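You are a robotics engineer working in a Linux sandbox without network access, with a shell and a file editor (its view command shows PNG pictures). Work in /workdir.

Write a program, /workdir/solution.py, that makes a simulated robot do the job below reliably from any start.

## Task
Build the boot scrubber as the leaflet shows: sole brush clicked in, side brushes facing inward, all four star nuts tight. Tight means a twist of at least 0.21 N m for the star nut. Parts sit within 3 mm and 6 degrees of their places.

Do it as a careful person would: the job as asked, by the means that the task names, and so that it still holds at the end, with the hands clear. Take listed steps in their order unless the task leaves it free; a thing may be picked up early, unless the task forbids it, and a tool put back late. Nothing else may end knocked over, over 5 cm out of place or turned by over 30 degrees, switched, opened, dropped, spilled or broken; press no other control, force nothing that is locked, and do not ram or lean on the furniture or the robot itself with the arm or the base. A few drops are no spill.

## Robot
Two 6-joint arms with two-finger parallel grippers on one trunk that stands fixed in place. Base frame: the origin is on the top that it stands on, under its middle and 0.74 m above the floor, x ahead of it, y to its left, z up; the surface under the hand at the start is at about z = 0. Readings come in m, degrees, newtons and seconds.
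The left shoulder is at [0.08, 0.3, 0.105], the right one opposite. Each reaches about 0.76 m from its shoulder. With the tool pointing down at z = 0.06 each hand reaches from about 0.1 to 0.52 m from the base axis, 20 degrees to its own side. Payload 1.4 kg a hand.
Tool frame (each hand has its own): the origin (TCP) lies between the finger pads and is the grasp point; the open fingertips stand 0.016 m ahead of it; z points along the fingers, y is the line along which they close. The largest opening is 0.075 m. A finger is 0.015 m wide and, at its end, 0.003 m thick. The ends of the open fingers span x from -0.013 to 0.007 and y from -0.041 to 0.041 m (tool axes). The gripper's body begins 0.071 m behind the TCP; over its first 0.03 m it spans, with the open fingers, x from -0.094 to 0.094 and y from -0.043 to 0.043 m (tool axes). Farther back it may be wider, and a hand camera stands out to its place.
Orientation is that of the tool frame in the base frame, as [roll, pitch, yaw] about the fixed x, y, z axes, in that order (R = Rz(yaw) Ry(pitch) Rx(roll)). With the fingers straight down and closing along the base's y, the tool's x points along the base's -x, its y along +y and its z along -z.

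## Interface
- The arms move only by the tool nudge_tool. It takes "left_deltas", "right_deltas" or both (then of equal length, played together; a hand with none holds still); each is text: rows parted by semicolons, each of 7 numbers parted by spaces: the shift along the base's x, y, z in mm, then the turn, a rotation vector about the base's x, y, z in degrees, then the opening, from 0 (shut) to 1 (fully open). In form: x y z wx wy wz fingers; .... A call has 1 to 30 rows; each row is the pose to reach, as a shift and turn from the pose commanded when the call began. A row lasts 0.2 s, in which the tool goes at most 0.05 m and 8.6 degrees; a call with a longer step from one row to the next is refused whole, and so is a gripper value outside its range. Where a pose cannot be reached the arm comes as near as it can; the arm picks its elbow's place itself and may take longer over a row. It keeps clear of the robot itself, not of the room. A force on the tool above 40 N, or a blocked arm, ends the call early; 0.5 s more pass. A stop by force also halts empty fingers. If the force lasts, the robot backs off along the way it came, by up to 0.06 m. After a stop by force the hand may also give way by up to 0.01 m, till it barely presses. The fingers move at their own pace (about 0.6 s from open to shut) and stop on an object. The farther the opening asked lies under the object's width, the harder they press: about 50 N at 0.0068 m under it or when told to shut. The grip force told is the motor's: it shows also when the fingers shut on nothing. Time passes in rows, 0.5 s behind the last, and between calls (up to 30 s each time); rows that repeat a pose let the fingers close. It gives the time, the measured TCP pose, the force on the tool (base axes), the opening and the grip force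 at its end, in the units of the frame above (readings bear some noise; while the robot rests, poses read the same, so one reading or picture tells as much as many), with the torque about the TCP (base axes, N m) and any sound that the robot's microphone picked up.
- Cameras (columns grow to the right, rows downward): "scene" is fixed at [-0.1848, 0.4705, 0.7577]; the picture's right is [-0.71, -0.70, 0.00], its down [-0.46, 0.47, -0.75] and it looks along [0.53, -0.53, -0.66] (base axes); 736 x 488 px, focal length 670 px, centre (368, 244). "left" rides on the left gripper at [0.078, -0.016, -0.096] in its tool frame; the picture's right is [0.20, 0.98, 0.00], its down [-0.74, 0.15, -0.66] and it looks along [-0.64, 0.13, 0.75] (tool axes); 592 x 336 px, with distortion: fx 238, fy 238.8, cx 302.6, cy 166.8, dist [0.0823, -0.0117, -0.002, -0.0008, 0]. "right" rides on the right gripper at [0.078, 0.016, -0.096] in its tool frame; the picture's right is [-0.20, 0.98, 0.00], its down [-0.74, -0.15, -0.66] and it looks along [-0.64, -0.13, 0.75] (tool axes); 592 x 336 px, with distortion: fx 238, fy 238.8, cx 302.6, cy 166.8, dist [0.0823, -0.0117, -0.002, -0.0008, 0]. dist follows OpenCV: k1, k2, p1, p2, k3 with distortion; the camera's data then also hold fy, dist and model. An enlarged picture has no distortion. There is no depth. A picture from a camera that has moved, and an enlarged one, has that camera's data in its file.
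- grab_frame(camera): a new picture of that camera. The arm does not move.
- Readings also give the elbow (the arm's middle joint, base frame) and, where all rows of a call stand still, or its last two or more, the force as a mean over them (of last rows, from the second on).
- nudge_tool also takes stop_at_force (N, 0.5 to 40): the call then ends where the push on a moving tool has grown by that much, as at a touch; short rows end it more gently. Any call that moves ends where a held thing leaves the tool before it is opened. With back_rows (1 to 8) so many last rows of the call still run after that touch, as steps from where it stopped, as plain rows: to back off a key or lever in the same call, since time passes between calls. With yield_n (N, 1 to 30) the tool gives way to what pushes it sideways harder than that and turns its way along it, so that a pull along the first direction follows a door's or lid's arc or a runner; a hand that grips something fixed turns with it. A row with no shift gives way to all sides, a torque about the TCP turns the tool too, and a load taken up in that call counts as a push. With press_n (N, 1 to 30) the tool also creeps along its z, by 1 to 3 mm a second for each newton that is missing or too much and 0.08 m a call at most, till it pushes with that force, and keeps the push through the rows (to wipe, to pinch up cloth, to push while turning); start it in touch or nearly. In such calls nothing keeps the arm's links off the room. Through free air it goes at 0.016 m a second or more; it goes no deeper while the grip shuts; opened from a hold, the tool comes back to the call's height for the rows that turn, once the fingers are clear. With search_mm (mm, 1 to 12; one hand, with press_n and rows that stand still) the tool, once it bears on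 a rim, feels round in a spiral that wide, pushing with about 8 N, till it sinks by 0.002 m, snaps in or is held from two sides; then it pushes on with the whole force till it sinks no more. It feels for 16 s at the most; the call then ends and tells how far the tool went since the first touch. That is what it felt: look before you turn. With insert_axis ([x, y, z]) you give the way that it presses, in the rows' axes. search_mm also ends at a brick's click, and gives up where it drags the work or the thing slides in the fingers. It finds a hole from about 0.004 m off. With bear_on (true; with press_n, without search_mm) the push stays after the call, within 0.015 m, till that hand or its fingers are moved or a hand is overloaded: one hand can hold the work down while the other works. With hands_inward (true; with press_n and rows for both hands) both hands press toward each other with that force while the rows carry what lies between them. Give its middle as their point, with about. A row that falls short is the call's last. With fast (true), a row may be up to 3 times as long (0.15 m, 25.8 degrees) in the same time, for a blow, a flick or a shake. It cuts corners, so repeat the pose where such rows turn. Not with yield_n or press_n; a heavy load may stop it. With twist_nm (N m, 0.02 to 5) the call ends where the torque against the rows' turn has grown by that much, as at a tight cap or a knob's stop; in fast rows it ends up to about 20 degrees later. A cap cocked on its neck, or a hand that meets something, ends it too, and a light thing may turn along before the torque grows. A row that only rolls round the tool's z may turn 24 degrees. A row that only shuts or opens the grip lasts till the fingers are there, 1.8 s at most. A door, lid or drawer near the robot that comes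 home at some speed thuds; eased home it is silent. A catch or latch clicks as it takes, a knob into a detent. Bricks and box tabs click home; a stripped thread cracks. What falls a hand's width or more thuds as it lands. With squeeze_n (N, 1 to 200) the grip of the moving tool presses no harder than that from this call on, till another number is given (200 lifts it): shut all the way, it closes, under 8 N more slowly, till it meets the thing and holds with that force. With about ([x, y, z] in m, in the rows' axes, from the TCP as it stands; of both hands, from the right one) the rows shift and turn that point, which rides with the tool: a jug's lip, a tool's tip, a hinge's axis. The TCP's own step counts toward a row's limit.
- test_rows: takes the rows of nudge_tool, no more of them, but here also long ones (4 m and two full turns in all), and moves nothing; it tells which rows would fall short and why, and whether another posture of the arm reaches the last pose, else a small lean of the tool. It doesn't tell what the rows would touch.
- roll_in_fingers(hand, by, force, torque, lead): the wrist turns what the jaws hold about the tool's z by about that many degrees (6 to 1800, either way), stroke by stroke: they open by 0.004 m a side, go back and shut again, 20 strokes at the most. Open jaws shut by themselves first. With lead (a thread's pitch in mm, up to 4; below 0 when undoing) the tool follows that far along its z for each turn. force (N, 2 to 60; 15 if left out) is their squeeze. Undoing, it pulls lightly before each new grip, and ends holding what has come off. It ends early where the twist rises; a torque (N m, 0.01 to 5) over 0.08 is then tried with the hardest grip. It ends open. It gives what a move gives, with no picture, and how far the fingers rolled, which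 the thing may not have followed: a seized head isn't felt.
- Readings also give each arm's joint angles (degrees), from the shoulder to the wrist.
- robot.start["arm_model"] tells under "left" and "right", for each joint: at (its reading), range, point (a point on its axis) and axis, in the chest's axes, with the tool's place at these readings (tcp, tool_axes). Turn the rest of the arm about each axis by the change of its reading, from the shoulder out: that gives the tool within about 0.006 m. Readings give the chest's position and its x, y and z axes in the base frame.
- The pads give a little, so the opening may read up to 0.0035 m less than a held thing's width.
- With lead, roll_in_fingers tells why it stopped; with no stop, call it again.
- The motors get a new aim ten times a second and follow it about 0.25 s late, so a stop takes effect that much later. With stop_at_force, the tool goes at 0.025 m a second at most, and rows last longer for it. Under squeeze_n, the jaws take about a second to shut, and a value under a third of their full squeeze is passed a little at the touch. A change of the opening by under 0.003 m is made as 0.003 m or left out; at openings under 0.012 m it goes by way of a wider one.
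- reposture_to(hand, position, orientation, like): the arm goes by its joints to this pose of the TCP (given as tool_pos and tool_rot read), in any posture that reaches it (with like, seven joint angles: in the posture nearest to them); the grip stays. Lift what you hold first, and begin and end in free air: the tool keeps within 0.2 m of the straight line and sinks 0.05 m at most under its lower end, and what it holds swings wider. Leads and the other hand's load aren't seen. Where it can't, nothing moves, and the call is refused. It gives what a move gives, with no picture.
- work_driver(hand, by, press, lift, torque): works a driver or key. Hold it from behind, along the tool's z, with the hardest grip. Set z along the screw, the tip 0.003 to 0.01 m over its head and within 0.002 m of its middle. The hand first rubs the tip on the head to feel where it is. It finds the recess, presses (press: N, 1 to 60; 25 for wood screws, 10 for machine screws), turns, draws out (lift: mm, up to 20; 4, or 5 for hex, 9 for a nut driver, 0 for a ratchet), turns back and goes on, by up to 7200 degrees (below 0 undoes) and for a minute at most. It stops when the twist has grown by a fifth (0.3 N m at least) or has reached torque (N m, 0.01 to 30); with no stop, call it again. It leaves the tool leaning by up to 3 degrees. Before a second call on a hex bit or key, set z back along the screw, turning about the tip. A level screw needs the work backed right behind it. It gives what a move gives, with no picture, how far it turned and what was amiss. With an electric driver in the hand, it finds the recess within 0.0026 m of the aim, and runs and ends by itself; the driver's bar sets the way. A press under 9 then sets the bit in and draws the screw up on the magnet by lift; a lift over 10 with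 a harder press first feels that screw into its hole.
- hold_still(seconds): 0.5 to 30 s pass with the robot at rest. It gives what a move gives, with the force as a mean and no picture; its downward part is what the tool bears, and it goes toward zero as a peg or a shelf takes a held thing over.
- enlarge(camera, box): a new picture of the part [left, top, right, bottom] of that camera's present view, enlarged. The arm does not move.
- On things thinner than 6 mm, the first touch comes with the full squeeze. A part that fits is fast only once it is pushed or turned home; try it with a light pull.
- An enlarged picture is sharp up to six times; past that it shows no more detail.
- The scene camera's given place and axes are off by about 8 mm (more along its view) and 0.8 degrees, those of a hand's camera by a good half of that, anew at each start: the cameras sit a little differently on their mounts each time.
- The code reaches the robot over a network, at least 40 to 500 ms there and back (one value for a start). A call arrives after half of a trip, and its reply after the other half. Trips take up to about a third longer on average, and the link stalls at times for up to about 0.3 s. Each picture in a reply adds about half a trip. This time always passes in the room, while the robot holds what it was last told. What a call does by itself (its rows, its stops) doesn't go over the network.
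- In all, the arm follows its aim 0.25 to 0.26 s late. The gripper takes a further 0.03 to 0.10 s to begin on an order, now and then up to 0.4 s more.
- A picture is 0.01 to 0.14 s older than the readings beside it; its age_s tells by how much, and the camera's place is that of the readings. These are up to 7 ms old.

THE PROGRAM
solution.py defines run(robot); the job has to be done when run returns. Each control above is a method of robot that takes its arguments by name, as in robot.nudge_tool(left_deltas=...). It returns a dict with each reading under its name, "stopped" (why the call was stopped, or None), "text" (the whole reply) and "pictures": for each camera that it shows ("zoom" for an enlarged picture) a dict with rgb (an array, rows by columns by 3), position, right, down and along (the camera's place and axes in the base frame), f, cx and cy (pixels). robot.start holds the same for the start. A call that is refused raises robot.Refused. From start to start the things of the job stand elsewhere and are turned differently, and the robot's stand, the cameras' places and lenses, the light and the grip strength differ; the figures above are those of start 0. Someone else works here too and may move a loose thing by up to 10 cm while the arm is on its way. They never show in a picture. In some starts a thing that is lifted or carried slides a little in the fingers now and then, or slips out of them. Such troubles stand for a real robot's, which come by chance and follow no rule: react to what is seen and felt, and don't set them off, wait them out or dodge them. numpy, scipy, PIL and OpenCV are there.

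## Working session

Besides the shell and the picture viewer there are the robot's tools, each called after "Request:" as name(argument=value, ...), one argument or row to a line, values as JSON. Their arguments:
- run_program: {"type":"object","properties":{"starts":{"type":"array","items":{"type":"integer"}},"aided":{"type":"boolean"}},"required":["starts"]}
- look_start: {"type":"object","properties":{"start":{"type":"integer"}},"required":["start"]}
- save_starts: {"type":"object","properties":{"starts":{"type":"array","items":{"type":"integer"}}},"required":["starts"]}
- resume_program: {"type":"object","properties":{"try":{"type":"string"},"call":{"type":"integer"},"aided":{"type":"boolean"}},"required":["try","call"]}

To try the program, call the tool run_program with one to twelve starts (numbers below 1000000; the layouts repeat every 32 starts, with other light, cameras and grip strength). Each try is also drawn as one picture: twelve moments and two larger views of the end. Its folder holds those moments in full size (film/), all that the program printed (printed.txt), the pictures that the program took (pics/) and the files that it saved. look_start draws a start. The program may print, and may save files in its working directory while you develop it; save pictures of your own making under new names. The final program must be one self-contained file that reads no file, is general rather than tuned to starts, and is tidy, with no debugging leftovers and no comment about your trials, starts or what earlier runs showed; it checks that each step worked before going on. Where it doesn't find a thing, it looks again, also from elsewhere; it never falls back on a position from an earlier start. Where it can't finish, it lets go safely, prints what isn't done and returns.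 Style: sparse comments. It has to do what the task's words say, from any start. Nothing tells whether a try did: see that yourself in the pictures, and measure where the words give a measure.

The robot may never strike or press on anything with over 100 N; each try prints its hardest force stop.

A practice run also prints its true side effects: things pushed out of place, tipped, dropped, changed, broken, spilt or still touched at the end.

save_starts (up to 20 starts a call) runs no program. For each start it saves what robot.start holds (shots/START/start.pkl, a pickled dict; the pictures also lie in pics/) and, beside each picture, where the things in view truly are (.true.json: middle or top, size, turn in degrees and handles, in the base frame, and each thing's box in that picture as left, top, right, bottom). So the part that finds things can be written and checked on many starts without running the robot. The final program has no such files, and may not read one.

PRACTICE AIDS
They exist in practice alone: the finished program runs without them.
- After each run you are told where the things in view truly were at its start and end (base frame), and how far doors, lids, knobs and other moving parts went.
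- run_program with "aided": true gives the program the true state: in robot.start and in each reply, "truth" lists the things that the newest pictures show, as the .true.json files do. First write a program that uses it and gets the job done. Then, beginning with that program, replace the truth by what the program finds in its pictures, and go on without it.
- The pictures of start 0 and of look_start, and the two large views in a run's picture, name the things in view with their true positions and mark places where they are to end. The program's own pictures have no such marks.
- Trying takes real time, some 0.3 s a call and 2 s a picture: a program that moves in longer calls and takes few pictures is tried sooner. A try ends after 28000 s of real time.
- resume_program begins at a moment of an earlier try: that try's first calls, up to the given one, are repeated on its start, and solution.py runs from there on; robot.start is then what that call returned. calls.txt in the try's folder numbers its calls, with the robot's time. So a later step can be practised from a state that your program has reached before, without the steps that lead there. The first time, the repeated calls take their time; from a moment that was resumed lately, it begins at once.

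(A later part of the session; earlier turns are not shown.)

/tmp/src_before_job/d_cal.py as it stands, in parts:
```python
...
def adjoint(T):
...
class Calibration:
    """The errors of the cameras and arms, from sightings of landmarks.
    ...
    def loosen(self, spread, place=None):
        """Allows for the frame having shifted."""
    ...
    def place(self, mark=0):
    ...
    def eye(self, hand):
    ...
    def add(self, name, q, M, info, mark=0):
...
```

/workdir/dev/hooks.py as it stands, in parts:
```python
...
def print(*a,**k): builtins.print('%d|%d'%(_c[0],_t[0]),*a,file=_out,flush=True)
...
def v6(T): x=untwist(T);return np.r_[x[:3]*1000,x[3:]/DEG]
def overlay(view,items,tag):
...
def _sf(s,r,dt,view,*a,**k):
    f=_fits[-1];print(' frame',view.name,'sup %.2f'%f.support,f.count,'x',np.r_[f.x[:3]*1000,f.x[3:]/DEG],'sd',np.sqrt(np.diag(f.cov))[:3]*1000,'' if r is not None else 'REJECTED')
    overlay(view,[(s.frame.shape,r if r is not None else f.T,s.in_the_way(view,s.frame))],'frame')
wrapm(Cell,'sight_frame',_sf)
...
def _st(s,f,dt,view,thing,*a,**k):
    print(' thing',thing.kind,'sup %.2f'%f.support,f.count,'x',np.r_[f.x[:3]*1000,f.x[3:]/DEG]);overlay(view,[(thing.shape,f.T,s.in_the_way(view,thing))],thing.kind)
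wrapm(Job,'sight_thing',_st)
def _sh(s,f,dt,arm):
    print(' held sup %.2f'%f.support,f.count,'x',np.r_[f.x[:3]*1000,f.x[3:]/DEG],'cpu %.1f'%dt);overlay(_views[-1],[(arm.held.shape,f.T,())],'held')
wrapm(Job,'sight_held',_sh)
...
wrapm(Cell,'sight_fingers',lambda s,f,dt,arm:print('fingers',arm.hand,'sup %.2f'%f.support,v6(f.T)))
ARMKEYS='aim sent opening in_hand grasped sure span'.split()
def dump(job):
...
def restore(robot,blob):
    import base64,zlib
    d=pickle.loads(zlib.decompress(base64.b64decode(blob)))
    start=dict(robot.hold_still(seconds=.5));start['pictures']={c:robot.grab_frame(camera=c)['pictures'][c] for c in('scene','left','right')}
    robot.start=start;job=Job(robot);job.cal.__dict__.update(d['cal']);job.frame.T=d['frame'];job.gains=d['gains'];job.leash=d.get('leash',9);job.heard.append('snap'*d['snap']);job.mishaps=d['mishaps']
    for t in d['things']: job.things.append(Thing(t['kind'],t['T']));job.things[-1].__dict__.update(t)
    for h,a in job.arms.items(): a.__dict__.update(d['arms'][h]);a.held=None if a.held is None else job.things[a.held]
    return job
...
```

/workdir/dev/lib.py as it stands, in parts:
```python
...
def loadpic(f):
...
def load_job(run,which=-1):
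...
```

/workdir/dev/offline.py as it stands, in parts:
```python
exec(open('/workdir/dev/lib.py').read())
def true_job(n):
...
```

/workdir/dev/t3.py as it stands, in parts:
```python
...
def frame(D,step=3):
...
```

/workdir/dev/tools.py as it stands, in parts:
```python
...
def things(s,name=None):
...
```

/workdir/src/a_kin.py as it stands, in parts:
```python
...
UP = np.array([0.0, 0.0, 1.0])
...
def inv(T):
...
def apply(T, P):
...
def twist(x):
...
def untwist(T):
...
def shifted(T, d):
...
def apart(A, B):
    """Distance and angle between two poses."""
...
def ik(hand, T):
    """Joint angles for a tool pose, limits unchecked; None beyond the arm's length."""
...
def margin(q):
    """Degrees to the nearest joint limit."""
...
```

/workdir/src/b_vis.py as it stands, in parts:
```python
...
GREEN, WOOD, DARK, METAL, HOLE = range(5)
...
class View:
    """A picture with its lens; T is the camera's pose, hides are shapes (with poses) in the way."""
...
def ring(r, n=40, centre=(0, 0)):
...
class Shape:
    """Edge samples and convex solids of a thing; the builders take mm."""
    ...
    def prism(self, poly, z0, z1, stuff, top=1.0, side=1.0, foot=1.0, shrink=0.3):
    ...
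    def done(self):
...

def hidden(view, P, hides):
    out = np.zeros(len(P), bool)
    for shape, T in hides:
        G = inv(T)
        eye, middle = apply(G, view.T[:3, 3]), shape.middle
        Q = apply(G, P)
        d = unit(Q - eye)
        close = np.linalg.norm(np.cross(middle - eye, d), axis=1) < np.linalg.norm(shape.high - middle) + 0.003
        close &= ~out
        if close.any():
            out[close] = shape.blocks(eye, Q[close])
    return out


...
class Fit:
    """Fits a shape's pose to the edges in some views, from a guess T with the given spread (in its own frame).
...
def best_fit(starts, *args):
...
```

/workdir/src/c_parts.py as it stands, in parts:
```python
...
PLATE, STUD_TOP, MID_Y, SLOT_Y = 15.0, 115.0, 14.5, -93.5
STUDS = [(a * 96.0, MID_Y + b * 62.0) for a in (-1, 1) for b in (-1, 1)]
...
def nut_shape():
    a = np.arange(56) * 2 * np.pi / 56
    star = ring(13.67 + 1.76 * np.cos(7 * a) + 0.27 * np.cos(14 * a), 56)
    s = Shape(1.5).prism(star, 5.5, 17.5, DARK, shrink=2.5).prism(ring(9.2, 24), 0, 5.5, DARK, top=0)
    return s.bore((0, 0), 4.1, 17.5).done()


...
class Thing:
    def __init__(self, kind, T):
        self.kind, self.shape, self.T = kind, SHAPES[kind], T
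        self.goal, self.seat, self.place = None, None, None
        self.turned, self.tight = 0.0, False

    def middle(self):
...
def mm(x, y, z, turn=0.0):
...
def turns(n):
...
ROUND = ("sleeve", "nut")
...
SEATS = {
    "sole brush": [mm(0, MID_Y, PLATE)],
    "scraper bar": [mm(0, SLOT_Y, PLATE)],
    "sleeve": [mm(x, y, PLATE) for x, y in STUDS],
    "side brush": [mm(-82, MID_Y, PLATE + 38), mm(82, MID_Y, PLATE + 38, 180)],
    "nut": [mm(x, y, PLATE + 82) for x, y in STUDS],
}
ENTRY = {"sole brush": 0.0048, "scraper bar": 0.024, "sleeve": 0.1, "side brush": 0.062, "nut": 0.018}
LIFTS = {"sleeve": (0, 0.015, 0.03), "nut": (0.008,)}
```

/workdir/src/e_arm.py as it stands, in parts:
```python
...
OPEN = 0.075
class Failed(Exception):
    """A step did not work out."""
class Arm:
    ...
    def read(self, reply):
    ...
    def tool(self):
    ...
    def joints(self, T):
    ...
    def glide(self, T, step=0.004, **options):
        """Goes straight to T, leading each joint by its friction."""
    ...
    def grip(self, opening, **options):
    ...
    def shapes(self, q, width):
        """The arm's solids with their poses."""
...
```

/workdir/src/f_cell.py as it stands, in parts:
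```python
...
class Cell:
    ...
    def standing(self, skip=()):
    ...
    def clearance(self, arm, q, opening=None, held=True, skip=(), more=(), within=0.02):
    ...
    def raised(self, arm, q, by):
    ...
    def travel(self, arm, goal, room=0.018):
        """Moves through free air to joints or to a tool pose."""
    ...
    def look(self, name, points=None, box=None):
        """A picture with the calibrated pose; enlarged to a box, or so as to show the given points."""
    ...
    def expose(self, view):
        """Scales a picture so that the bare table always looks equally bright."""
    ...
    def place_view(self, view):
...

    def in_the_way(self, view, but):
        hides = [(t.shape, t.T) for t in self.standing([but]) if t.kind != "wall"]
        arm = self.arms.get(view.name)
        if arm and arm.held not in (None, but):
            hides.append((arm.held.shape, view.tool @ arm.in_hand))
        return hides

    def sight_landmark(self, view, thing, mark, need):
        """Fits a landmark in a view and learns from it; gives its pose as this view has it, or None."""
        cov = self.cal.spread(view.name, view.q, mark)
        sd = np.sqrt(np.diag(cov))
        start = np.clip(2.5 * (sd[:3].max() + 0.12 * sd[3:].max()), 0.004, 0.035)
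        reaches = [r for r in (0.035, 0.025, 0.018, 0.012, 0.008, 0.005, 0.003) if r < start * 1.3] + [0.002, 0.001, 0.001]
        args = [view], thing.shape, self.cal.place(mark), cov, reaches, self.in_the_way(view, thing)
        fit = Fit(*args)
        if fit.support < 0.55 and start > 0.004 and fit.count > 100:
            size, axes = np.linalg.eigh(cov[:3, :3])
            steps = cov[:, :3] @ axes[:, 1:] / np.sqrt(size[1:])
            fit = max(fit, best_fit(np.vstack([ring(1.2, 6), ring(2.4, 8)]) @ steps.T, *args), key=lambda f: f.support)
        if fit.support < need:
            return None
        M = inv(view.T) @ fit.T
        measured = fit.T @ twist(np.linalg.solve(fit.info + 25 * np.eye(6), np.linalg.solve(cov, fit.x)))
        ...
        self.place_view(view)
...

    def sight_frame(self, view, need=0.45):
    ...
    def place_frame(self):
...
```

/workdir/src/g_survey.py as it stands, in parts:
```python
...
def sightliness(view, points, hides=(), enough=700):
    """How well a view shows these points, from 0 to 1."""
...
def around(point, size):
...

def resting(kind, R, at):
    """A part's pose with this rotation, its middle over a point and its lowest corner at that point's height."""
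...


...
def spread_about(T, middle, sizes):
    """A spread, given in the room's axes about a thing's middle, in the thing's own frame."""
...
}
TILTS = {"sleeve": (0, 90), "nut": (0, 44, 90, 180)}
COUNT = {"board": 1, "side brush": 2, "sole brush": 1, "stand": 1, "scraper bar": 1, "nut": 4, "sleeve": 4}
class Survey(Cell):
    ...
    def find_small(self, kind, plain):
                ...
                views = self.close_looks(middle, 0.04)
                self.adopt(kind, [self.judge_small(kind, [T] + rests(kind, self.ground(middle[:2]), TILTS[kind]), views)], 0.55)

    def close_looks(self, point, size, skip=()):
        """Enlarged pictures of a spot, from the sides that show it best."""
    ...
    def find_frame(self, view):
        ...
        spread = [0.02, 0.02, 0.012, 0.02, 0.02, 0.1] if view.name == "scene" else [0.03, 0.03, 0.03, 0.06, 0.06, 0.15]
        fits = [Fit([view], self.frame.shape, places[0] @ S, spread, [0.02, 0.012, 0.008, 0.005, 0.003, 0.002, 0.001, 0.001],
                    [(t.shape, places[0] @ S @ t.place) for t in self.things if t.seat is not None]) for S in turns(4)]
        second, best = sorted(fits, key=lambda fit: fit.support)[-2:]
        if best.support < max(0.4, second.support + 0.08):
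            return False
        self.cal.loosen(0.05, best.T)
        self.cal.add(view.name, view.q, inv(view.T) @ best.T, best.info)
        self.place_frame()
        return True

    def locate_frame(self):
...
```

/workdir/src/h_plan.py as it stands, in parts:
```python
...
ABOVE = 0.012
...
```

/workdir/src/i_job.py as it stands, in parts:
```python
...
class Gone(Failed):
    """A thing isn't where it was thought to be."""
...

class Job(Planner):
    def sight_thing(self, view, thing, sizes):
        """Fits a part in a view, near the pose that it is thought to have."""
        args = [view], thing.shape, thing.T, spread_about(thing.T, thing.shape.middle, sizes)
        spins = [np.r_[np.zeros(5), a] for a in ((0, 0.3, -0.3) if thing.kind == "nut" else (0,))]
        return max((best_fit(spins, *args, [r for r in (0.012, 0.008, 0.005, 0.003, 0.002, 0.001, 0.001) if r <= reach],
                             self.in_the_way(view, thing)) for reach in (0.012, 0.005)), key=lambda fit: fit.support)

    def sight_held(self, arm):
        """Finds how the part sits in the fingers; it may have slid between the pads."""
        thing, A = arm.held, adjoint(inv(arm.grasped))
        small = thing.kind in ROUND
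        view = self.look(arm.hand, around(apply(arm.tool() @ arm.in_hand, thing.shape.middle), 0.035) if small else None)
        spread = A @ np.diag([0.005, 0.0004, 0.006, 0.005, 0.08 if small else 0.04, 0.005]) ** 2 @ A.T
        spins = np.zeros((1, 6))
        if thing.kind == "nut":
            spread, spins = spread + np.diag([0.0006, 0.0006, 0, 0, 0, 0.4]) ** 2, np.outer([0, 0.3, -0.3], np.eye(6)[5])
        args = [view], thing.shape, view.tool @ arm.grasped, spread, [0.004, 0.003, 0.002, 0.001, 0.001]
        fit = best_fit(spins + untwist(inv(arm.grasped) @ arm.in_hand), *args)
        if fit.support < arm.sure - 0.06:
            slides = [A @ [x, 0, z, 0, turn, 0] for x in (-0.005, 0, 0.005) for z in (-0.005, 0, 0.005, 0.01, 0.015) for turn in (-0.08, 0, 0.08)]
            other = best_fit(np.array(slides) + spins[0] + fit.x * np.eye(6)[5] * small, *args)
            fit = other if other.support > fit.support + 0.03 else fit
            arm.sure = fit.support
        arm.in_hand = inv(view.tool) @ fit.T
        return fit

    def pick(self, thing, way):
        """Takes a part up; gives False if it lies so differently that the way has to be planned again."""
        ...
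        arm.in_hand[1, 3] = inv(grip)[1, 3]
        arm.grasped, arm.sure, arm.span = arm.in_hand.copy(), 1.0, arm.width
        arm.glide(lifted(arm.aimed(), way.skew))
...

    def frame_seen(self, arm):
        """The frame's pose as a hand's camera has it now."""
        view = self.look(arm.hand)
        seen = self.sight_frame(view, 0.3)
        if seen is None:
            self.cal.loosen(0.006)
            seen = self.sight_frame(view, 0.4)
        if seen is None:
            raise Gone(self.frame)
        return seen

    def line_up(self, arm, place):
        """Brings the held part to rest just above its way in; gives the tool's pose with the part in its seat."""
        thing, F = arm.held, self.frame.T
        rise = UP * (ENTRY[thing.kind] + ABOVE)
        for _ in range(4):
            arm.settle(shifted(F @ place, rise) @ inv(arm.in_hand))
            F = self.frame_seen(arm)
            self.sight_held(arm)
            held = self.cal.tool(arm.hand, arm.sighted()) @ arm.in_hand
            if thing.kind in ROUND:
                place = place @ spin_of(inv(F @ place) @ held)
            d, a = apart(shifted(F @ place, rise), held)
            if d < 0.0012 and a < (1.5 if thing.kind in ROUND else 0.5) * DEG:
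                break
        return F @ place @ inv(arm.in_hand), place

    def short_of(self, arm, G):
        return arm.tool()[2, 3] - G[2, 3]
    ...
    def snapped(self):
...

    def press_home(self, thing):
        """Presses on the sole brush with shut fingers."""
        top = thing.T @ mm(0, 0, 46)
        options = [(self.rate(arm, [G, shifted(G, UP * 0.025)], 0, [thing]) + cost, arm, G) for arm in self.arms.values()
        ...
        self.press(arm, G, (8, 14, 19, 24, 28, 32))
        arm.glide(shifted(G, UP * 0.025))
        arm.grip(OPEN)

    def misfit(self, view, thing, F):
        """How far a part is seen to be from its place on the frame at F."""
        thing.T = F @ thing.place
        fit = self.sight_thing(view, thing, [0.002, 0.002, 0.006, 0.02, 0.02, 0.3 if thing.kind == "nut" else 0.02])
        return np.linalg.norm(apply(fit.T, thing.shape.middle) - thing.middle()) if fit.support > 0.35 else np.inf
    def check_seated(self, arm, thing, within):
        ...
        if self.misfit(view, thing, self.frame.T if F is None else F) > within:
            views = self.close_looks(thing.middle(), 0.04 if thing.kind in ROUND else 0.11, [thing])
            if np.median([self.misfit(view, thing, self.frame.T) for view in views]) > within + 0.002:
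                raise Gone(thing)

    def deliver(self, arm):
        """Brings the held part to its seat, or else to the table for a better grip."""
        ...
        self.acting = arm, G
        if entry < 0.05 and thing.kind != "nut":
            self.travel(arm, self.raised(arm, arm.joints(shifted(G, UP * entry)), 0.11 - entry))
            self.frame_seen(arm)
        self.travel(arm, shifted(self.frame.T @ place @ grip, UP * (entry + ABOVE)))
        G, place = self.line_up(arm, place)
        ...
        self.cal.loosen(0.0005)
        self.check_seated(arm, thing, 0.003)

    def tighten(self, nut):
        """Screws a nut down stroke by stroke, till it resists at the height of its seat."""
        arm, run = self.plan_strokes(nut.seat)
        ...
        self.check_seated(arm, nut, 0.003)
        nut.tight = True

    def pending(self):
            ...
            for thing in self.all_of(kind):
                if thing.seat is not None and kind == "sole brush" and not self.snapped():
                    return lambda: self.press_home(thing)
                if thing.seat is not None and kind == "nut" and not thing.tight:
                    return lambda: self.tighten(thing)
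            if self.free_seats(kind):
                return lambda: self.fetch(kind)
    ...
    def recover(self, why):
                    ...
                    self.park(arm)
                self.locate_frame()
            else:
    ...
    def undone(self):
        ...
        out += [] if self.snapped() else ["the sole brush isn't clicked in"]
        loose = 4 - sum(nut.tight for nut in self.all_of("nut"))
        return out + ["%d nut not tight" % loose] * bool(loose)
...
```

View /workdir/dev/v/a.png

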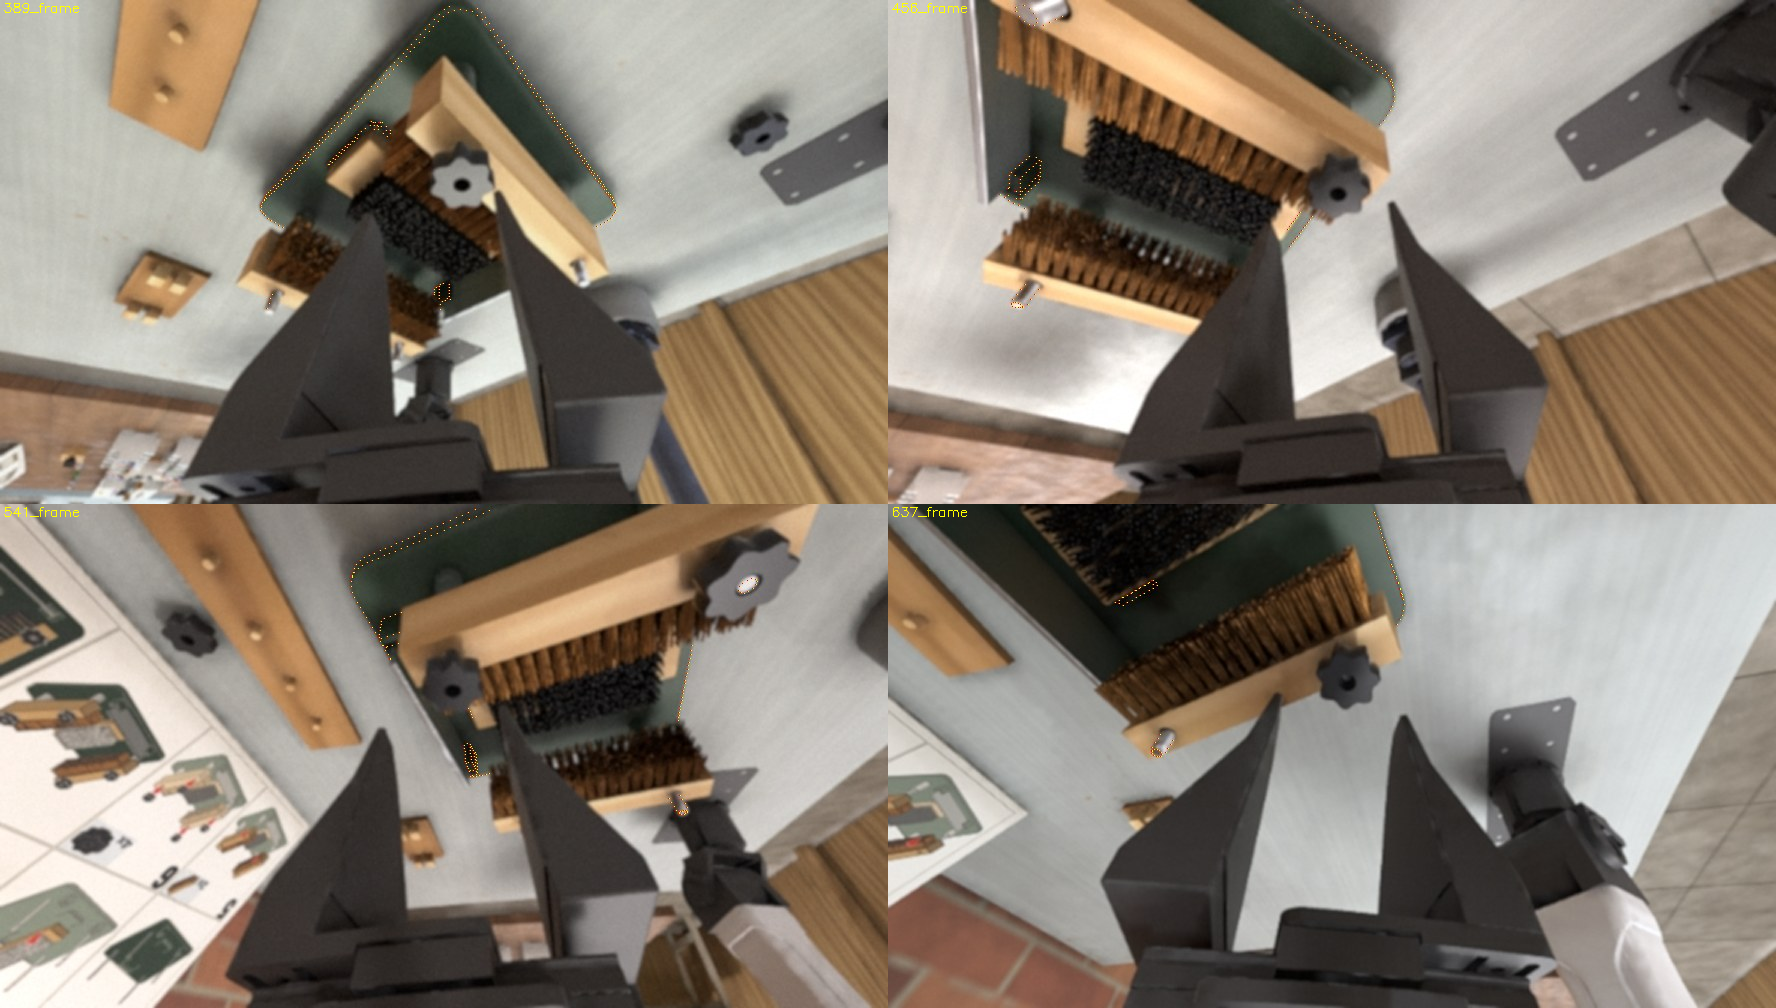

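```bash
cd /workdir && for r in 14 6 3 31; do echo == $r; grep -B1 "MISFIT" runs/022_start$r/out.txt | grep thing | cut -d' ' -f2- | cut -c1-110; done | sort -k2,2 -s | grep -v ==; grep -h "held sup" runs/022_start*/out.txt | awk '{print $4}' | sort -n | awk '{a[NR]=$1} END{print a[1],a[2],a[3],a[int(NR/10)],a[int(NR/2)],a[NR]}'; grep -h ADOPT runs/022_start*/out.txt | cut -c1-200
```

```text
 thing nut sup 0.72 161 x [ 0.34 -0.51 -0.22  0.14  0.28 -0.15]
 thing nut sup 0.42 167 x [  0.08   0.4   -0.03   0.    -0.09 -34.32]
 thing nut sup 0.62 170 x [ 0.34  0.5   0.18 -0.29  0.33  0.46]
 thing nut sup 0.52 167 x [-0.01 -1.01  2.63  0.03 -0.11 20.61]
 thing nut sup 0.63 176 x [ 0.68 -0.38  0.12  0.34  0.28  1.12]
 thing nut sup 0.48 154 x [-0.35  1.15 -0.08 -0.06  0.04 23.71]
 thing nut sup 0.61 175 x [ 0.48 -0.24  0.36  0.23  0.24 -0.01]
 thing nut sup 0.63 172 x [ 0.54 -0.7  -0.91  0.21  0.31 -0.44]
 thing nut sup 0.51 161 x [ 0.15  0.57  0.24 -0.06  0.03 20.1 ]
 thing nut sup 0.65 171 x [ 0.81 -1.04 -1.01  0.12  0.44  4.01]
 thing nut sup 0.55 148 x [  0.93   0.06  -1.04  -0.04   0.04 -25.43]
 thing nut sup 0.58 176 x [ 0.9  -0.63 -0.15  0.    0.29 -2.47]
 thing nut sup 0.52 163 x [  0.81  -0.23   0.07   0.02   0.03 -33.57]
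 thing nut sup 0.59 176 x [ 0.91 -0.49  0.48  0.21  0.27 -0.02]
 thing nut sup 0.48 141 x [  1.1    0.42  -0.67   0.05   0.16 -30.52]
 thing nut sup 0.68 175 x [ 0.14 -0.35  0.02  0.18  0.02  1.72]
 thing nut sup 0.55 163 x [  0.37   0.04   0.77   0.16   0.03 -32.17]
 thing nut sup 0.71 176 x [0.51 0.22 0.31 0.04 0.27 1.18]
 thing nut sup 0.67 167 x [ 0.93 -1.42 -1.34  0.29  0.3   0.46]
 thing scraper bar sup 0.86 152 x [-0.26  0.27  0.64  0.21 -0.2  -0.23]
 thing scraper bar sup 0.87 137 x [-0.26 -0.23  4.04 -0.57 -0.1   0.17]
 thing scraper bar sup 0.83 140 x [-0.42 -0.53 -0.52  0.31 -0.39  0.43]
 thing scraper bar sup 0.76 124 x [-0.29  0.74 -0.81 -0.38 -0.35  0.57]
 thing scraper bar sup 0.70 168 x [ 0.14 -0.62  0.2  -0.05  0.05  0.22]
 thing scraper bar sup 0.86 106 x [-0.14 -0.05 -1.41  0.03  0.12  0.07]
 thing scraper bar sup 0.80 140 x [ 0.89  0.11 -1.48 -0.28  0.28  0.21]
 thing side brush sup 0.82 143 x [ 0.85 -1.36  0.88 -0.17  0.19 -0.19]
 thing side brush sup 0.80 144 x [0.92 0.12 0.89 0.06 0.1  0.03]
 thing side brush sup 0.82 150 x [ 1.13 -0.93  1.49 -0.02  0.27 -0.06]
 thing side brush sup 0.85 173 x [ 0.61  0.51  1.04 -0.21  0.28 -0.01]
 thing side brush sup 0.85 141 x [1.04 0.6  0.44 0.2  0.17 0.02]
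 thing side brush sup 0.84 154 x [ 0.81 -1.05  0.94  0.03  0.35  0.05]
 thing side brush sup 0.80 157 x [ 0.83 -0.19  0.79 -0.03  0.04  0.01]
 thing side brush sup 0.86 165 x [ 0.5  -0.94  0.83 -0.15  0.37 -0.11]
 thing sleeve sup 0.71 116 x [-0.15 -0.46  0.27  0.24 -0.27 -0.  ]
 thing sleeve sup 0.79 115 x [-0.1  -0.39  0.56 -0.1   0.22  0.01]
 thing sleeve sup 0.65 118 x [-0.    0.18  0.4   0.29  0.06 -0.01]
 thing sleeve sup 0.75 117 x [-0.1  -0.16  0.74 -0.09 -0.31 -0.01]
 thing sleeve sup 0.57 118 x [0.15 0.02 0.9  0.18 0.03 0.  ]
 thing sleeve sup 0.63 118 x [-0.24  0.12 -0.05  0.35 -0.24 -0.  ]
 thing sleeve sup 0.71 116 x [ 0.45 -0.17  0.89 -0.04  0.03 -0.  ]
 thing sleeve sup 0.77 117 x [ 0.51 -0.27  1.02 -0.05  0.04 -0.  ]
 thing sleeve sup 0.70 116 x [ 0.76 -0.07  0.69  0.24 -0.21  0.  ]
 thing sleeve sup 0.75 118 x [-0.47 -0.39  0.47 -0.24 -0.11 -0.01]
 thing sleeve sup 0.64 118 x [ 0.11 -0.21  0.1   0.14 -0.21 -0.  ]
 thing sleeve sup 0.55 66 x [ 0.2   0.28 -0.1  -0.   -0.02 -0.  ]
 thing sleeve sup 0.65 113 x [ 0.83  0.71 -0.09  0.18 -0.13 -0.01]
 thing sleeve sup 0.65 78 x [-0.25 -0.27  0.28  0.1  -0.15 -0.  ]
 thing sleeve sup 0.63 117 x [ 0.7  -0.1   1.05 -0.06  0.05 -0.  ]
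 thing sleeve sup 0.71 113 x [ 1.01 -0.25  0.94  0.29  0.08  0.  ]
 thing sole brush sup 0.74 48 x [0.09 0.44 2.23 0.53 0.03 0.12]
 thing sole brush sup 0.79 77 x [-0.5   0.43  4.05  0.11 -0.02 -0.34]
 thing sole brush sup 0.77 147 x [-0.4   0.9   3.25 -0.13  0.29 -0.09]
 thing sole brush sup 0.86 108 x [-0.09  0.28  2.28 -0.4   0.23  0.06]
 thing sole brush sup 0.72 117 x [ 1.83  0.34  4.29  0.14 -0.57  0.36]
 thing sole brush sup 0.62 108 x [-0.53 -0.88  2.97 -0.29  0.16 -0.25]
 thing sole brush sup 0.62 92 x [ 0.38 -1.01  3.03 -0.25  0.69 -0.48]
 thing sole brush sup 0.87 152 x [ 0.03 -0.87  1.84 -0.2  -0.21  0.03]
 thing sole brush sup 0.75 169 x [ 0.87 -1.14  4.49  0.47 -0.23 -0.16]
 thing sole brush sup 0.74 56 x [-0.1  -0.57  2.86 -0.51 -0.06 -0.25]
0.48 0.48 0.50 0.55 0.74 0.92
45|60 ADOPT board 0.45 0.68(500,-45,@0) 0.57(499,-148,@0) 0.57(501,55,@0)
80|127 ADOPT side brush 0.62 0.86(235,-242,@0) 0.73(229,436,@0) 0.55(251,-208,@0) 0.47(219,-281,@0)
80|127 ADOPT sole brush 0.45 0.66(301,323,@0) 0.39(326,314,@0) 0.28(276,331,@0)
80|127 ADOPT stand 0.35 0.73(470,356,@0) 0.26(481,-740,@0) 0.24(334,-750,@0)
80|127 ADOPT scraper bar 0.3 0.76(469,355,@0)
80|127 ADOPT nut 0.64 0.73(437,-202,@0) 0.72(555,213,@0) 0.68(370,-291,@0) 0.64(536,-332,@0) 0.46(562,212,@1) 0.31(268,759,@0)
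89|162 ADOPT nut 0.55 0.56(535,-332,@0)
89|162 ADOPT sleeve 0.64 0.73(413,180,@0) 0.73(419,-146,@1) 0.70(564,424,@0) 0.66(403,428,@1) 0.47(236,396,@0) 0.42(290,388,@0)
45|53 ADOPT board 0.45 0.68(504,-139,@0) 0.54(501,-245,@0) 0.45(504,-34,@0)
80|115 ADOPT side brush 0.62 0.90(218,377,@0) 0.89(334,-288,@0) 0.53(312,-323,@0) 0.50(353,-260,@0)
80|115 ADOPT sole brush 0.45 0.74(379,342,@0) 0.54(377,316,@0) 0.49(381,370,@0)
80|115 ADOPT stand 0.35 0.74(479,205,@0) 0.39(484,227,@0) 0.38(470,176,@0)
80|115 ADOPT scraper bar 0.3 0.76(480,203,@0)
80|115 ADOPT nut 0.64 0.74(96,-169,@0) 0.72(430,43,@0) 0.68(600,-150,@0) 0.68(557,92,@0) 0.37(94,-162,@0) 0.30(204,661,@0)
80|115 ADOPT sleeve 0.64 0.79(449,-37,@1) 0.78(437,-94,@0) 0.77(428,-166,@0) 0.75(376,-156,@0) 0.47(527,103,@0) 0.44(151,109,@0)
44|60 ADOPT board 0.45 0.66(479,-144,@0) 0.56(483,-45,@0) 0.55(476,-249,@0)
78|126 ADOPT side brush 0.62 0.92(304,283,@0) 0.89(287,-218,@0) 0.61(256,-220,@0) 0.52(332,-216,@0)
78|126 ADOPT sole brush 0.45 0.66(295,446,@0) 0.45(321,464,@0) 0.41(275,430,@0)
78|126 ADOPT stand 0.35 0.74(455,312,@0) 0.45(451,284,@0) 0.44(457,331,@0)
78|126 ADOPT scraper bar 0.3 0.80(454,312,@0)
78|126 ADOPT nut 0.64 0.69(142,-214,@0) 0.69(444,-396,@0) 0.68(546,-65,@0) 0.62(610,-346,@0) 0.35(337,657,@0) 0.24(532,-68,@1)
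87|156 ADOPT nut 0.55 0.55(610,-347,@0)
87|156 ADOPT sleeve 0.64 0.75(531,344,@0) 0.73(191,170,@0) 0.73(526,129,@1) 0.54(173,-71,@1) 0.49(520,-78,@0) 0.29(198,691,@0)
99|185 ADOPT sleeve 0.55 0.71(439,90,@90)
44|57 ADOPT board 0.45 0.65(498,-142,@0) 0.58(497,-244,@0) 0.46(498,-42,@0)
78|124 ADOPT side brush 0.62 0.84(202,-290,@0) 0.82(308,403,@0) 0.55(307,368,@0) 0.50(308,454,@0)
78|124 ADOPT sole brush 0.45 0.67(258,258,@0) 0.37(231,261,@0) 0.33(292,253,@0)
78|124 ADOPT stand 0.35 0.72(464,307,@0) 0.39(464,283,@0) 0.36(463,331,@0)
78|124 ADOPT scraper bar 0.3 0.83(465,306,@0)
78|124 ADOPT nut 0.64 0.69(422,-203,@0) 0.68(394,-425,@0) 0.67(547,-70,@0) 0.62(577,-364,@0) 0.34(558,-67,@0) 0.19(308,308,@0)
87|152 ADOPT nut 0.55 0.57(578,-365,@0)
87|152 ADOPT sleeve 0.64 0.74(467,143,@1) 0.72(532,149,@0) 0.70(410,203,@0) 0.66(593,-257,@0) 0.42(516,-79,@0) 0.41(305,299,@0)
```

```bash
cd /workdir && ls runs/022_start6 | grep -v state_; ls runs/022_start6/pics | tail -5; python3 dev/mont.py a 3 600 runs/022_start6/o/{435_nut,446_held,453_nut,522_nut,613_nut,721_held}.jpg
```

```text
calls.txt
film
film.png
o
out.txt
pics
printed.txt
solution.py
786_right.png
791_left.json
791_left.png
856_left.json
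856_left.png
```

View /workdir/dev/v/a.png

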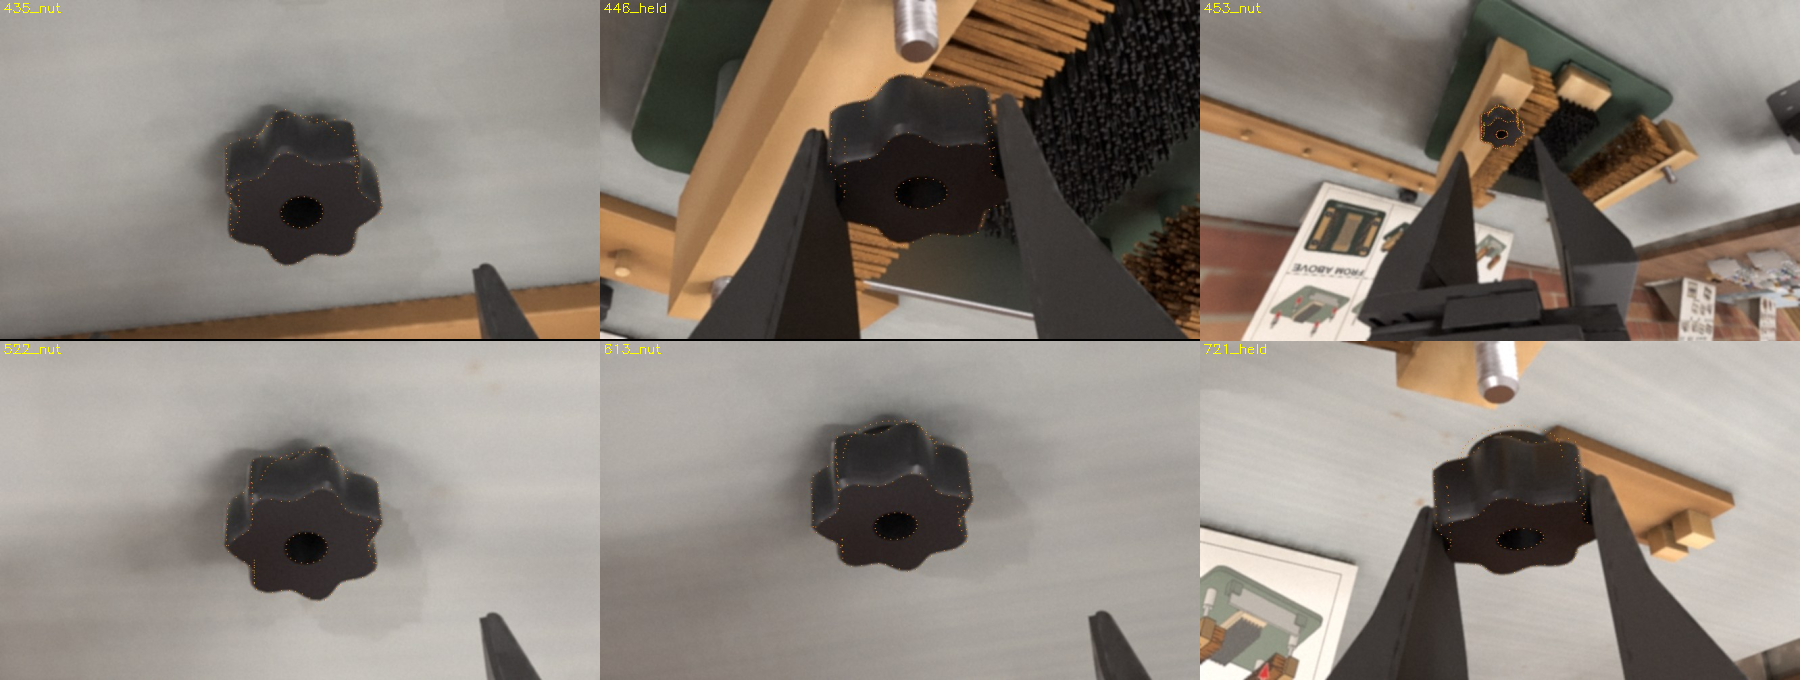

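```bash
cd /workdir && cp -r src /tmp/src_022 && python3 - <<'EOF'
import re
def sub(f,a,b,n=1):
    s=open(f).read();assert s.count(a)>=1,(f,a);open(f,'w').write(s.replace(a,b) if n==0 else s.replace(a,b,n))
sub('src/b_vis.py','''def hidden(view, P, hides):''','''def joined(parts):
    """One shape made of several, each given with its pose and the weight of its edges."""
    s = Shape()
    for part, T, weight in parts:
        turned = [v @ T[:3, :3].T for v in (part.D, part.n1, part.n2)]
        s.rows += list(np.column_stack([apply(T, part.P), *turned, part.smooth, part.stuff, part.weight * weight]))
        s.solids += [(planes @ inv(T), shrink) for planes, shrink in part.solids]
        s.hulls += [apply(T, hull) for hull in part.hulls]
    return s.done()


def hidden(view, P, hides):''')
sub('src/c_parts.py','''        self.turned, self.tight = 0.0, False''','''        self.checked, self.turned = False, 0.0''')
sub('src/c_parts.py','''"sole brush": [mm(0, MID_Y, PLATE)],''','''"sole brush": [mm(0, MID_Y, PLATE + 1.3)],''')
sub('src/c_parts.py','''mm(x, y, PLATE) for x, y in STUDS''','''mm(x, y, PLATE + 0.5) for x, y in STUDS''')
sub('src/c_parts.py','''[mm(-82, MID_Y, PLATE + 38), mm(82, MID_Y, PLATE + 38, 180)]''','''[mm(-82, MID_Y, PLATE + 38.8), mm(82, MID_Y, PLATE + 38.8, 180)]''')
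sub('src/c_parts.py','''PLATE + 82)''','''PLATE + 82.3)''')
sub('src/c_parts.py','''{"sole brush": 0.0048,''','''{"sole brush": 0.004,''')
sub('src/c_parts.py','''prism(star, 5.5, 17.5, DARK, shrink=2.5)''','''prism(star, 5.5, 17.5, DARK, side=0.4, foot=0.7, shrink=2.5)''')

sub('src/f_cell.py','''    def in_the_way(self, view, but):
        hides = [(t.shape, t.T) for t in self.standing([but]) if t.kind != "wall"]
        arm = self.arms.get(view.name)
        if arm and arm.held not in (None, but):
            hides.append((arm.held.shape, view.tool @ arm.in_hand))
        return hides

    def sight_landmark(self, view, thing, mark, need):
        """Fits a landmark in a view and learns from it; gives its pose as this view has it, or None."""
''','''    def in_the_way(self, but):
        held = [(arm.held.shape, arm.tool() @ arm.in_hand) for arm in self.arms.values() if arm.held not in (None, *but)]
        return held + [(t.shape, t.T) for t in self.standing(but) if t.kind != "wall"]

    def outline(self, thing):
        """A thing's shape and what lies before it; the frame comes with the parts that are fixed on it."""
        fixed = [t for t in self.things if t.checked and t.kind != "nut"] if thing is self.frame else []
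        return joined([(thing.shape, np.eye(4), 1)] + [(t.shape, t.place, 0.5) for t in fixed]), self.in_the_way([thing, *fixed])

    def sight_landmark(self, view, thing, mark, need):
        """Fits a landmark in a view and learns from it; gives its pose as this view has it, or None."""
        shape, hides = self.outline(thing)
''')
sub('src/f_cell.py','''[view], thing.shape, self.cal.place(mark), cov, reaches, self.in_the_way(view, thing)''','''[view], shape, self.cal.place(mark), cov, reaches, hides''')

sub('src/g_survey.py','''        fits = [Fit([view], self.frame.shape, places[0] @ S, spread, [0.02, 0.012, 0.008, 0.005, 0.003, 0.002, 0.001, 0.001],
                    [(t.shape, places[0] @ S @ t.place) for t in self.things if t.seat is not None]) for S in turns(4)]
''','''        fits = [Fit([view], self.outline(self.frame)[0], places[0] @ S, spread, NARROWING) for S in turns(4)]
''')
sub('src/g_survey.py','''        self.cal.loosen(0.05, best.T)
        self.cal.add(view.name, view.q, inv(view.T) @ best.T, best.info)
        self.place_frame()
        return True
''','''        self.move_frame(view, best)
        return True

    def move_frame(self, view, fit):
        self.cal.loosen(0.05, fit.T)
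        self.cal.add(view.name, view.q, inv(view.T) @ fit.T, fit.info)
        self.place_frame()

    def frame_stays(self):
        """Whether the scene camera shows the frame about where it was."""
        self.cal.loosen(0.003)
        return self.sight_frame(self.look("scene", around(self.frame.T[:3, 3], 0.2)), 0.4) is not None

    def follow_frame(self):
        """Finds the frame again after it has been moved."""
        if self.frame_stays():
            return
        view, shape = self.look("scene", around(self.frame.T[:3, 3], 0.26)), self.outline(self.frame)[0]
        args = [view], shape, self.frame.T, [0.2, 0.2, 0.001, 0.003, 0.003, 1]
        starts = [[*at, 0, 0, 0, yaw] for at in scatter(0.11, 0.03) for yaw in np.arange(-2, 3) * 0.25]
        rough = sorted((Fit(*args, [0.02, 0.012, 0.006], start=x) for x in starts), key=lambda fit: fit.support)
        fit = best_fit([fit.x for fit in rough[-12:]], *args, NARROWING[1:])
        self.move_frame(view, fit) if fit.support > 0.45 else self.locate_frame()
''')
sub('src/g_survey.py','''def resting(kind''','''def scatter(radius, spacing):
    """Points that fill a disc evenly."""
    k = np.arange(int(np.pi * (radius / spacing) ** 2))
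    return np.c_[np.cos(k * 2.4), np.sin(k * 2.4)] * spacing * np.sqrt(k / np.pi)[:, None]


def resting(kind''')
sub('src/g_survey.py','''TILTS = {''','''NARROWING = [0.02, 0.012, 0.008, 0.005, 0.003, 0.002, 0.001, 0.001]
TILTS = {''')
sub('src/g_survey.py','''TILTS[kind]), views)], 0.55)''','''TILTS[kind]), views)], 0.52)''')

s=open('src/i_job.py').read()
a=s.index('    def sight_thing');b=s.index('    def pick(')
s=s[:a]+'''    def sight_thing(self, view, thing, sizes):
        """Fits a part in a view, near the pose that it is thought to have."""
        args = [view], thing.shape, thing.T, spread_about(thing.T, thing.shape.middle, sizes)
        return max((best_fit(spins(thing.kind), *args, NARROWING[k:], self.in_the_way([thing])) for k in (1, 3)), key=lambda fit: fit.support)

    def sight_held(self, arm):
        """Finds how the part sits in the fingers. Earlier pictures count too, unless it has slid between the pads."""
        thing, A = arm.held, adjoint(inv(arm.grasped))
        small = thing.kind in ROUND
        view = self.look(arm.hand, around(apply(arm.tool() @ arm.in_hand, thing.shape.middle), 0.035) if small else None)
        view.T, view.hides = inv(view.tool) @ view.T, [(shape, inv(view.tool) @ T) for shape, T in view.hides]
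        spread = A @ np.diag([0.005, 0.0005, 0.006, 0.005, 0.08 if small else 0.04, 0.005]) ** 2 @ A.T
        spread += np.diag([0.0006, 0.0006, 0, 0, 0, 0.4]) ** 2 * (thing.kind == "nut")
        args = thing.shape, arm.grasped, spread, [0.003, 0.002, 0.001, 0.001]
        best = best_fit(spins(thing.kind) + untwist(inv(arm.grasped) @ arm.in_hand), [view], *args)
        slides = [A @ [x, 0, z, 0, turn, 0] for x in (-0.005, 0, 0.005) for z in (-0.005, 0, 0.005, 0.01, 0.015) for turn in (-0.08, 0, 0.08)]
        slid = best_fit(np.array(slides) + best.x * np.eye(6)[5] * small, [view], *args)
        best = slid if slid.support > best.support + 0.03 else best
        arm.shots = [v for v in arm.shots if apart(v.tool, view.tool)[0] > 0.02][-2:] + [view]
        fit = best_fit([untwist(inv(arm.grasped) @ arm.in_hand), best.x], arm.shots, *args)
        if Fit([view], thing.shape, fit.T, [1e-5] * 6, [0.001]).support < best.support - 0.07:
            fit, arm.shots = best, [view]
        arm.in_hand = fit.T
        return fit

'''+s[b:]
a=s.index('    def frame_seen');b=s.index('    def line_up(')
s=s[:a]+'''    def frame_seen(self, arm):
        """The frame's pose as a hand's camera has it now, or else as the scene camera does."""
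        seen = self.sight_frame(self.look(arm.hand), 0.35)
        if seen is None and arm.held is not None and arm.held.kind == "side brush":
            return self.frame.T
        if seen is None and not self.frame_stays():
            raise Gone(self.frame)
        return self.frame.T if seen is None else seen

    def preview(self, arm, G):
        """Looks at the frame from near the tool pose G, where the held part hides least of it."""
        lens, (shape, hides), options = self.lens[arm.hand], self.outline(self.frame), []
        points = apply(self.frame.T, shape.P[::7])
        seen_before = ~hidden(lens, points, [])
        for x, y in scatter(0.075, 0.025):
            q = self.cal.joints(arm.hand, shifted(G, [x, y, 0]))
            q = self.raised(arm, q, max(0.2 - G[2, 3], 0.02)) if q is not None else q
            if margin(q) > 1 and self.clearance(arm, q) > 0.012:
                T = self.cal.tool(arm.hand, q)
                lens.T, lens.hides = T @ self.cal.eye(arm.hand), arm.shapes(q, arm.width)[:3] + [(arm.held.shape, T @ arm.in_hand)]
                options.append((sightliness(lens, points, [(shape, self.frame.T)]).mean() / (0.1 + np.hypot(x, y)), q))
        if options:
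            self.travel(arm, max(options, key=lambda o: o[0])[1])
            self.sight_held(arm)
            if self.sight_frame(self.look(arm.hand), 0.35) is None and not self.frame_stays():
                raise Gone(self.frame)

'''.replace("        seen_before = ~hidden(lens, points, [])\n","").replace("lens, (shape, hides), options = self.lens[arm.hand], self.outline(self.frame), []","lens, shape, options = self.lens[arm.hand], self.outline(self.frame)[0], []")+s[b:]
open('src/i_job.py','w').write(s)
f='src/i_job.py'
sub(f,'''class Job(Planner):''','''def spins(kind):
    """Starting turns for fitting a part."""
    return np.outer((0, 0.3, -0.3) if kind == "nut" else (0,), np.eye(6)[5])


class Job(Planner):''')
sub(f,'''arm.grasped, arm.sure, arm.span = arm.in_hand.copy(), 1.0, arm.width''','''arm.grasped, arm.shots, arm.span = arm.in_hand.copy(), [], arm.width''')
sub(f,'''        if entry < 0.05 and thing.kind != "nut":
            self.travel(arm, self.raised(arm, arm.joints(shifted(G, UP * entry)), 0.11 - entry))
            self.frame_seen(arm)
        self.travel(arm, shifted(self.frame.T @ place @ grip, UP * (entry + ABOVE)))''','''        self.preview(arm, shifted(G, UP * (entry + ABOVE)))
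        self.travel(arm, shifted(self.frame.T @ place @ inv(arm.in_hand), UP * (entry + ABOVE)))''')
sub(f,'''        self.check_seated(arm, thing, 0.003)

    def tighten''','''        self.check_seated(arm, thing, 0.003)
        thing.checked = thing.kind != "nut" and (thing.kind != "sole brush" or self.snapped())

    def tighten''')
sub(f,'''        nut.tight = True''','''        nut.checked = True''')
sub(f,'''        arm.glide(shifted(G, UP * 0.025))
        arm.grip(OPEN)
''','''        arm.glide(shifted(G, UP * 0.025))
        arm.grip(OPEN)
        if not self.snapped():
            thing.seat = None
            raise Failed("the sole brush doesn't click in")
        thing.checked = True
''')
sub(f,'''                if thing.seat is not None and kind == "sole brush" and not self.snapped():
                    return lambda: self.press_home(thing)
                if thing.seat is not None and kind == "nut" and not thing.tight:
                    return lambda: self.tighten(thing)
''','''                if thing.seat is not None and not thing.checked:
                    return lambda: self.tighten(thing) if kind == "nut" else self.press_home(thing) if kind == "sole brush" else self.recheck(thing)
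''')
sub(f,'''    def deliver(self, arm):''','''    def recheck(self, thing):
        views = self.close_looks(thing.middle(), 0.04 if thing.kind in ROUND else 0.11, [thing])
        if not np.median([self.misfit(view, thing, self.frame.T) for view in views]) < 0.005:
            raise Gone(thing)
        thing.checked = thing.kind not in ("nut", "sole brush")

    def deliver(self, arm):''')
sub(f,'''            views = self.close_looks(thing.middle(), 0.04 if thing.kind in ROUND else 0.11, [thing])
            if np.median([self.misfit(view, thing, self.frame.T) for view in views]) > within + 0.002:
                raise Gone(thing)
''','''            self.recheck(thing)
''')
sub(f,'''                self.locate_frame()''','''                self.follow_frame()''')
sub(f,'''nut.tight for nut''','''nut.checked for nut''')
sub(f,'''    def press_home(self, thing):
        """Presses on the sole brush with shut fingers."""
''','''    def press_home(self, thing):
        """Presses on the sole brush with shut fingers; if it doesn't click, it counts as loose again."""
''')
h='dev/hooks.py'
sub(h,'''overlay(view,[(s.frame.shape,r if r is not None else f.T,s.in_the_way(view,s.frame))],'frame')''','''sh,hi=s.outline(s.frame);overlay(view,[(sh,r if r is not None else f.T,hi)],'frame')''')
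sub(h,'''s.in_the_way(view,thing))],thing.kind)''','''s.in_the_way([thing]))],thing.kind)
    if thing.seat is not None: print('   seat',thing.seat,'off',(apply(f.T,thing.shape.middle)-thing.middle())@s.frame.T[:3,:3]*1000)''')
sub(h,'''print(' held sup %.2f'%f.support,f.count,''','''print(' held sup %.2f'%f.support,f.count,'views',len(arm.shots),''')
sub(h,"grasped sure span","grasped span")
sub(h,"a.held=None if a.held is None else job.things[a.held]","a.held=None if a.held is None else job.things[a.held];a.shots=[]")
sub(h,"job.things[-1].__dict__.update(t)","job.things[-1].__dict__.update(t);job.things[-1].checked=t.get('checked',t['seat'] is not None and (t['kind']!='nut' or t.get('tight')))")
sub('dev/lib.py',"job.things[-1].__dict__.update(t)","job.things[-1].__dict__.update(t);job.things[-1].checked=t.get('checked',t['seat'] is not None and (t['kind']!='nut' or t.get('tight')))")
EOF
cat > dev/af.py <<'EOF'
exec(open('/workdir/dev/lib.py').read())
# assembly fit on the views of run 022 that were rejected
import re
for run,call in (('022_start31',389),('022_start14',601),('022_start3',437),('022_start6',456),('022_start6',541),('022_start6',637)):
    st=max(int(f.split('_')[-1][:-4]) for f in glob.glob(f'/workdir/runs/{run}/state_*') if int(f.split('_')[-1][:-4])<call)
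    job=load_job(run,st);pic=loadpic(job.pics[call]);hand=job.pics[call].split('_')[-1][:-4]
    v=View(pic,job.gains[hand]);arm=job.arms[hand]
    arm.q=ik(hand,v.T@inv(Calibration(job.robot.start).mount[hand]));arm.width=.046
    v.name,v.q,v.arms=hand,arm.q,{h:(a.q,a.width) for h,a in job.arms.items()};job.place_view(v);job.expose(v)
    sh,hi=job.outline(job.frame);t=time.time()
    f=Fit([v],sh,job.frame.T,[.006]*3+[.02]*3,NARROWING[2:],hi);print(run,call,'sup %.2f'%f.support,f.count,v6(twist(f.x)),'%.2fs'%(time.time()-t))
    for d in (.01,.03): print('   moved',d,[round(Fit([v],sh,f.T@mm(*(np.r_[a,0]*d*1000)),job.cal.spread(hand,v.q),NARROWING[3:],hi).support,2) for a in ring(1,6)])
EOF
python3 dev/af.py
```

```text
022_start31 389 sup 0.47 858 [ 1.37 -4.05 -0.95  0.19 -0.55  0.54] 0.12s
   moved 0.01 [0.16, 0.13, 0.18, 0.21, 0.24, 0.14]
   moved 0.03 [0.13, 0.1, 0.12, 0.17, 0.13, 0.09]
022_start14 601 sup 0.00 0 [0. 0. 0. 0. 0. 0.] 0.01s
   moved 0.01 [0.0, 0.0, 0.0, 0.0, 0.0, 0.0]
   moved 0.03 [0.0, 0.0, 0.0, 0.0, 0.0, 0.0]
022_start3 437 sup 0.63 429 [ 0.3  -0.84  0.3  -0.29  0.58 -0.09] 0.09s
   moved 0.01 [0.38, 0.25, 0.24, 0.33, 0.11, 0.12]
   moved 0.03 [0.32, 0.26, 0.22, 0.33, 0.09, 0.11]
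022_start6 456 sup 0.66 629 [2.82 3.14 0.27 0.25 0.11 0.11] 0.10s
   moved 0.01 [0.29, 0.2, 0.12, 0.32, 0.1, 0.14]
   moved 0.03 [0.23, 0.15, 0.17, 0.29, 0.13, 0.13]
022_start6 541 sup 0.68 755 [ 1.52  1.38  0.87 -0.09 -0.36  0.16] 0.11s
   moved 0.01 [0.35, 0.22, 0.19, 0.34, 0.15, 0.21]
   moved 0.03 [0.22, 0.16, 0.15, 0.26, 0.14, 0.16]
022_start6 637 sup 0.55 267 [-0.17  0.31 -0.65  0.04 -0.18  0.12] 0.09s
   moved 0.01 [0.29, 0.08, 0.09, 0.37, 0.08, 0.05]
   moved 0.03 [0.25, 0.08, 0.12, 0.38, 0.12, 0.1]
```

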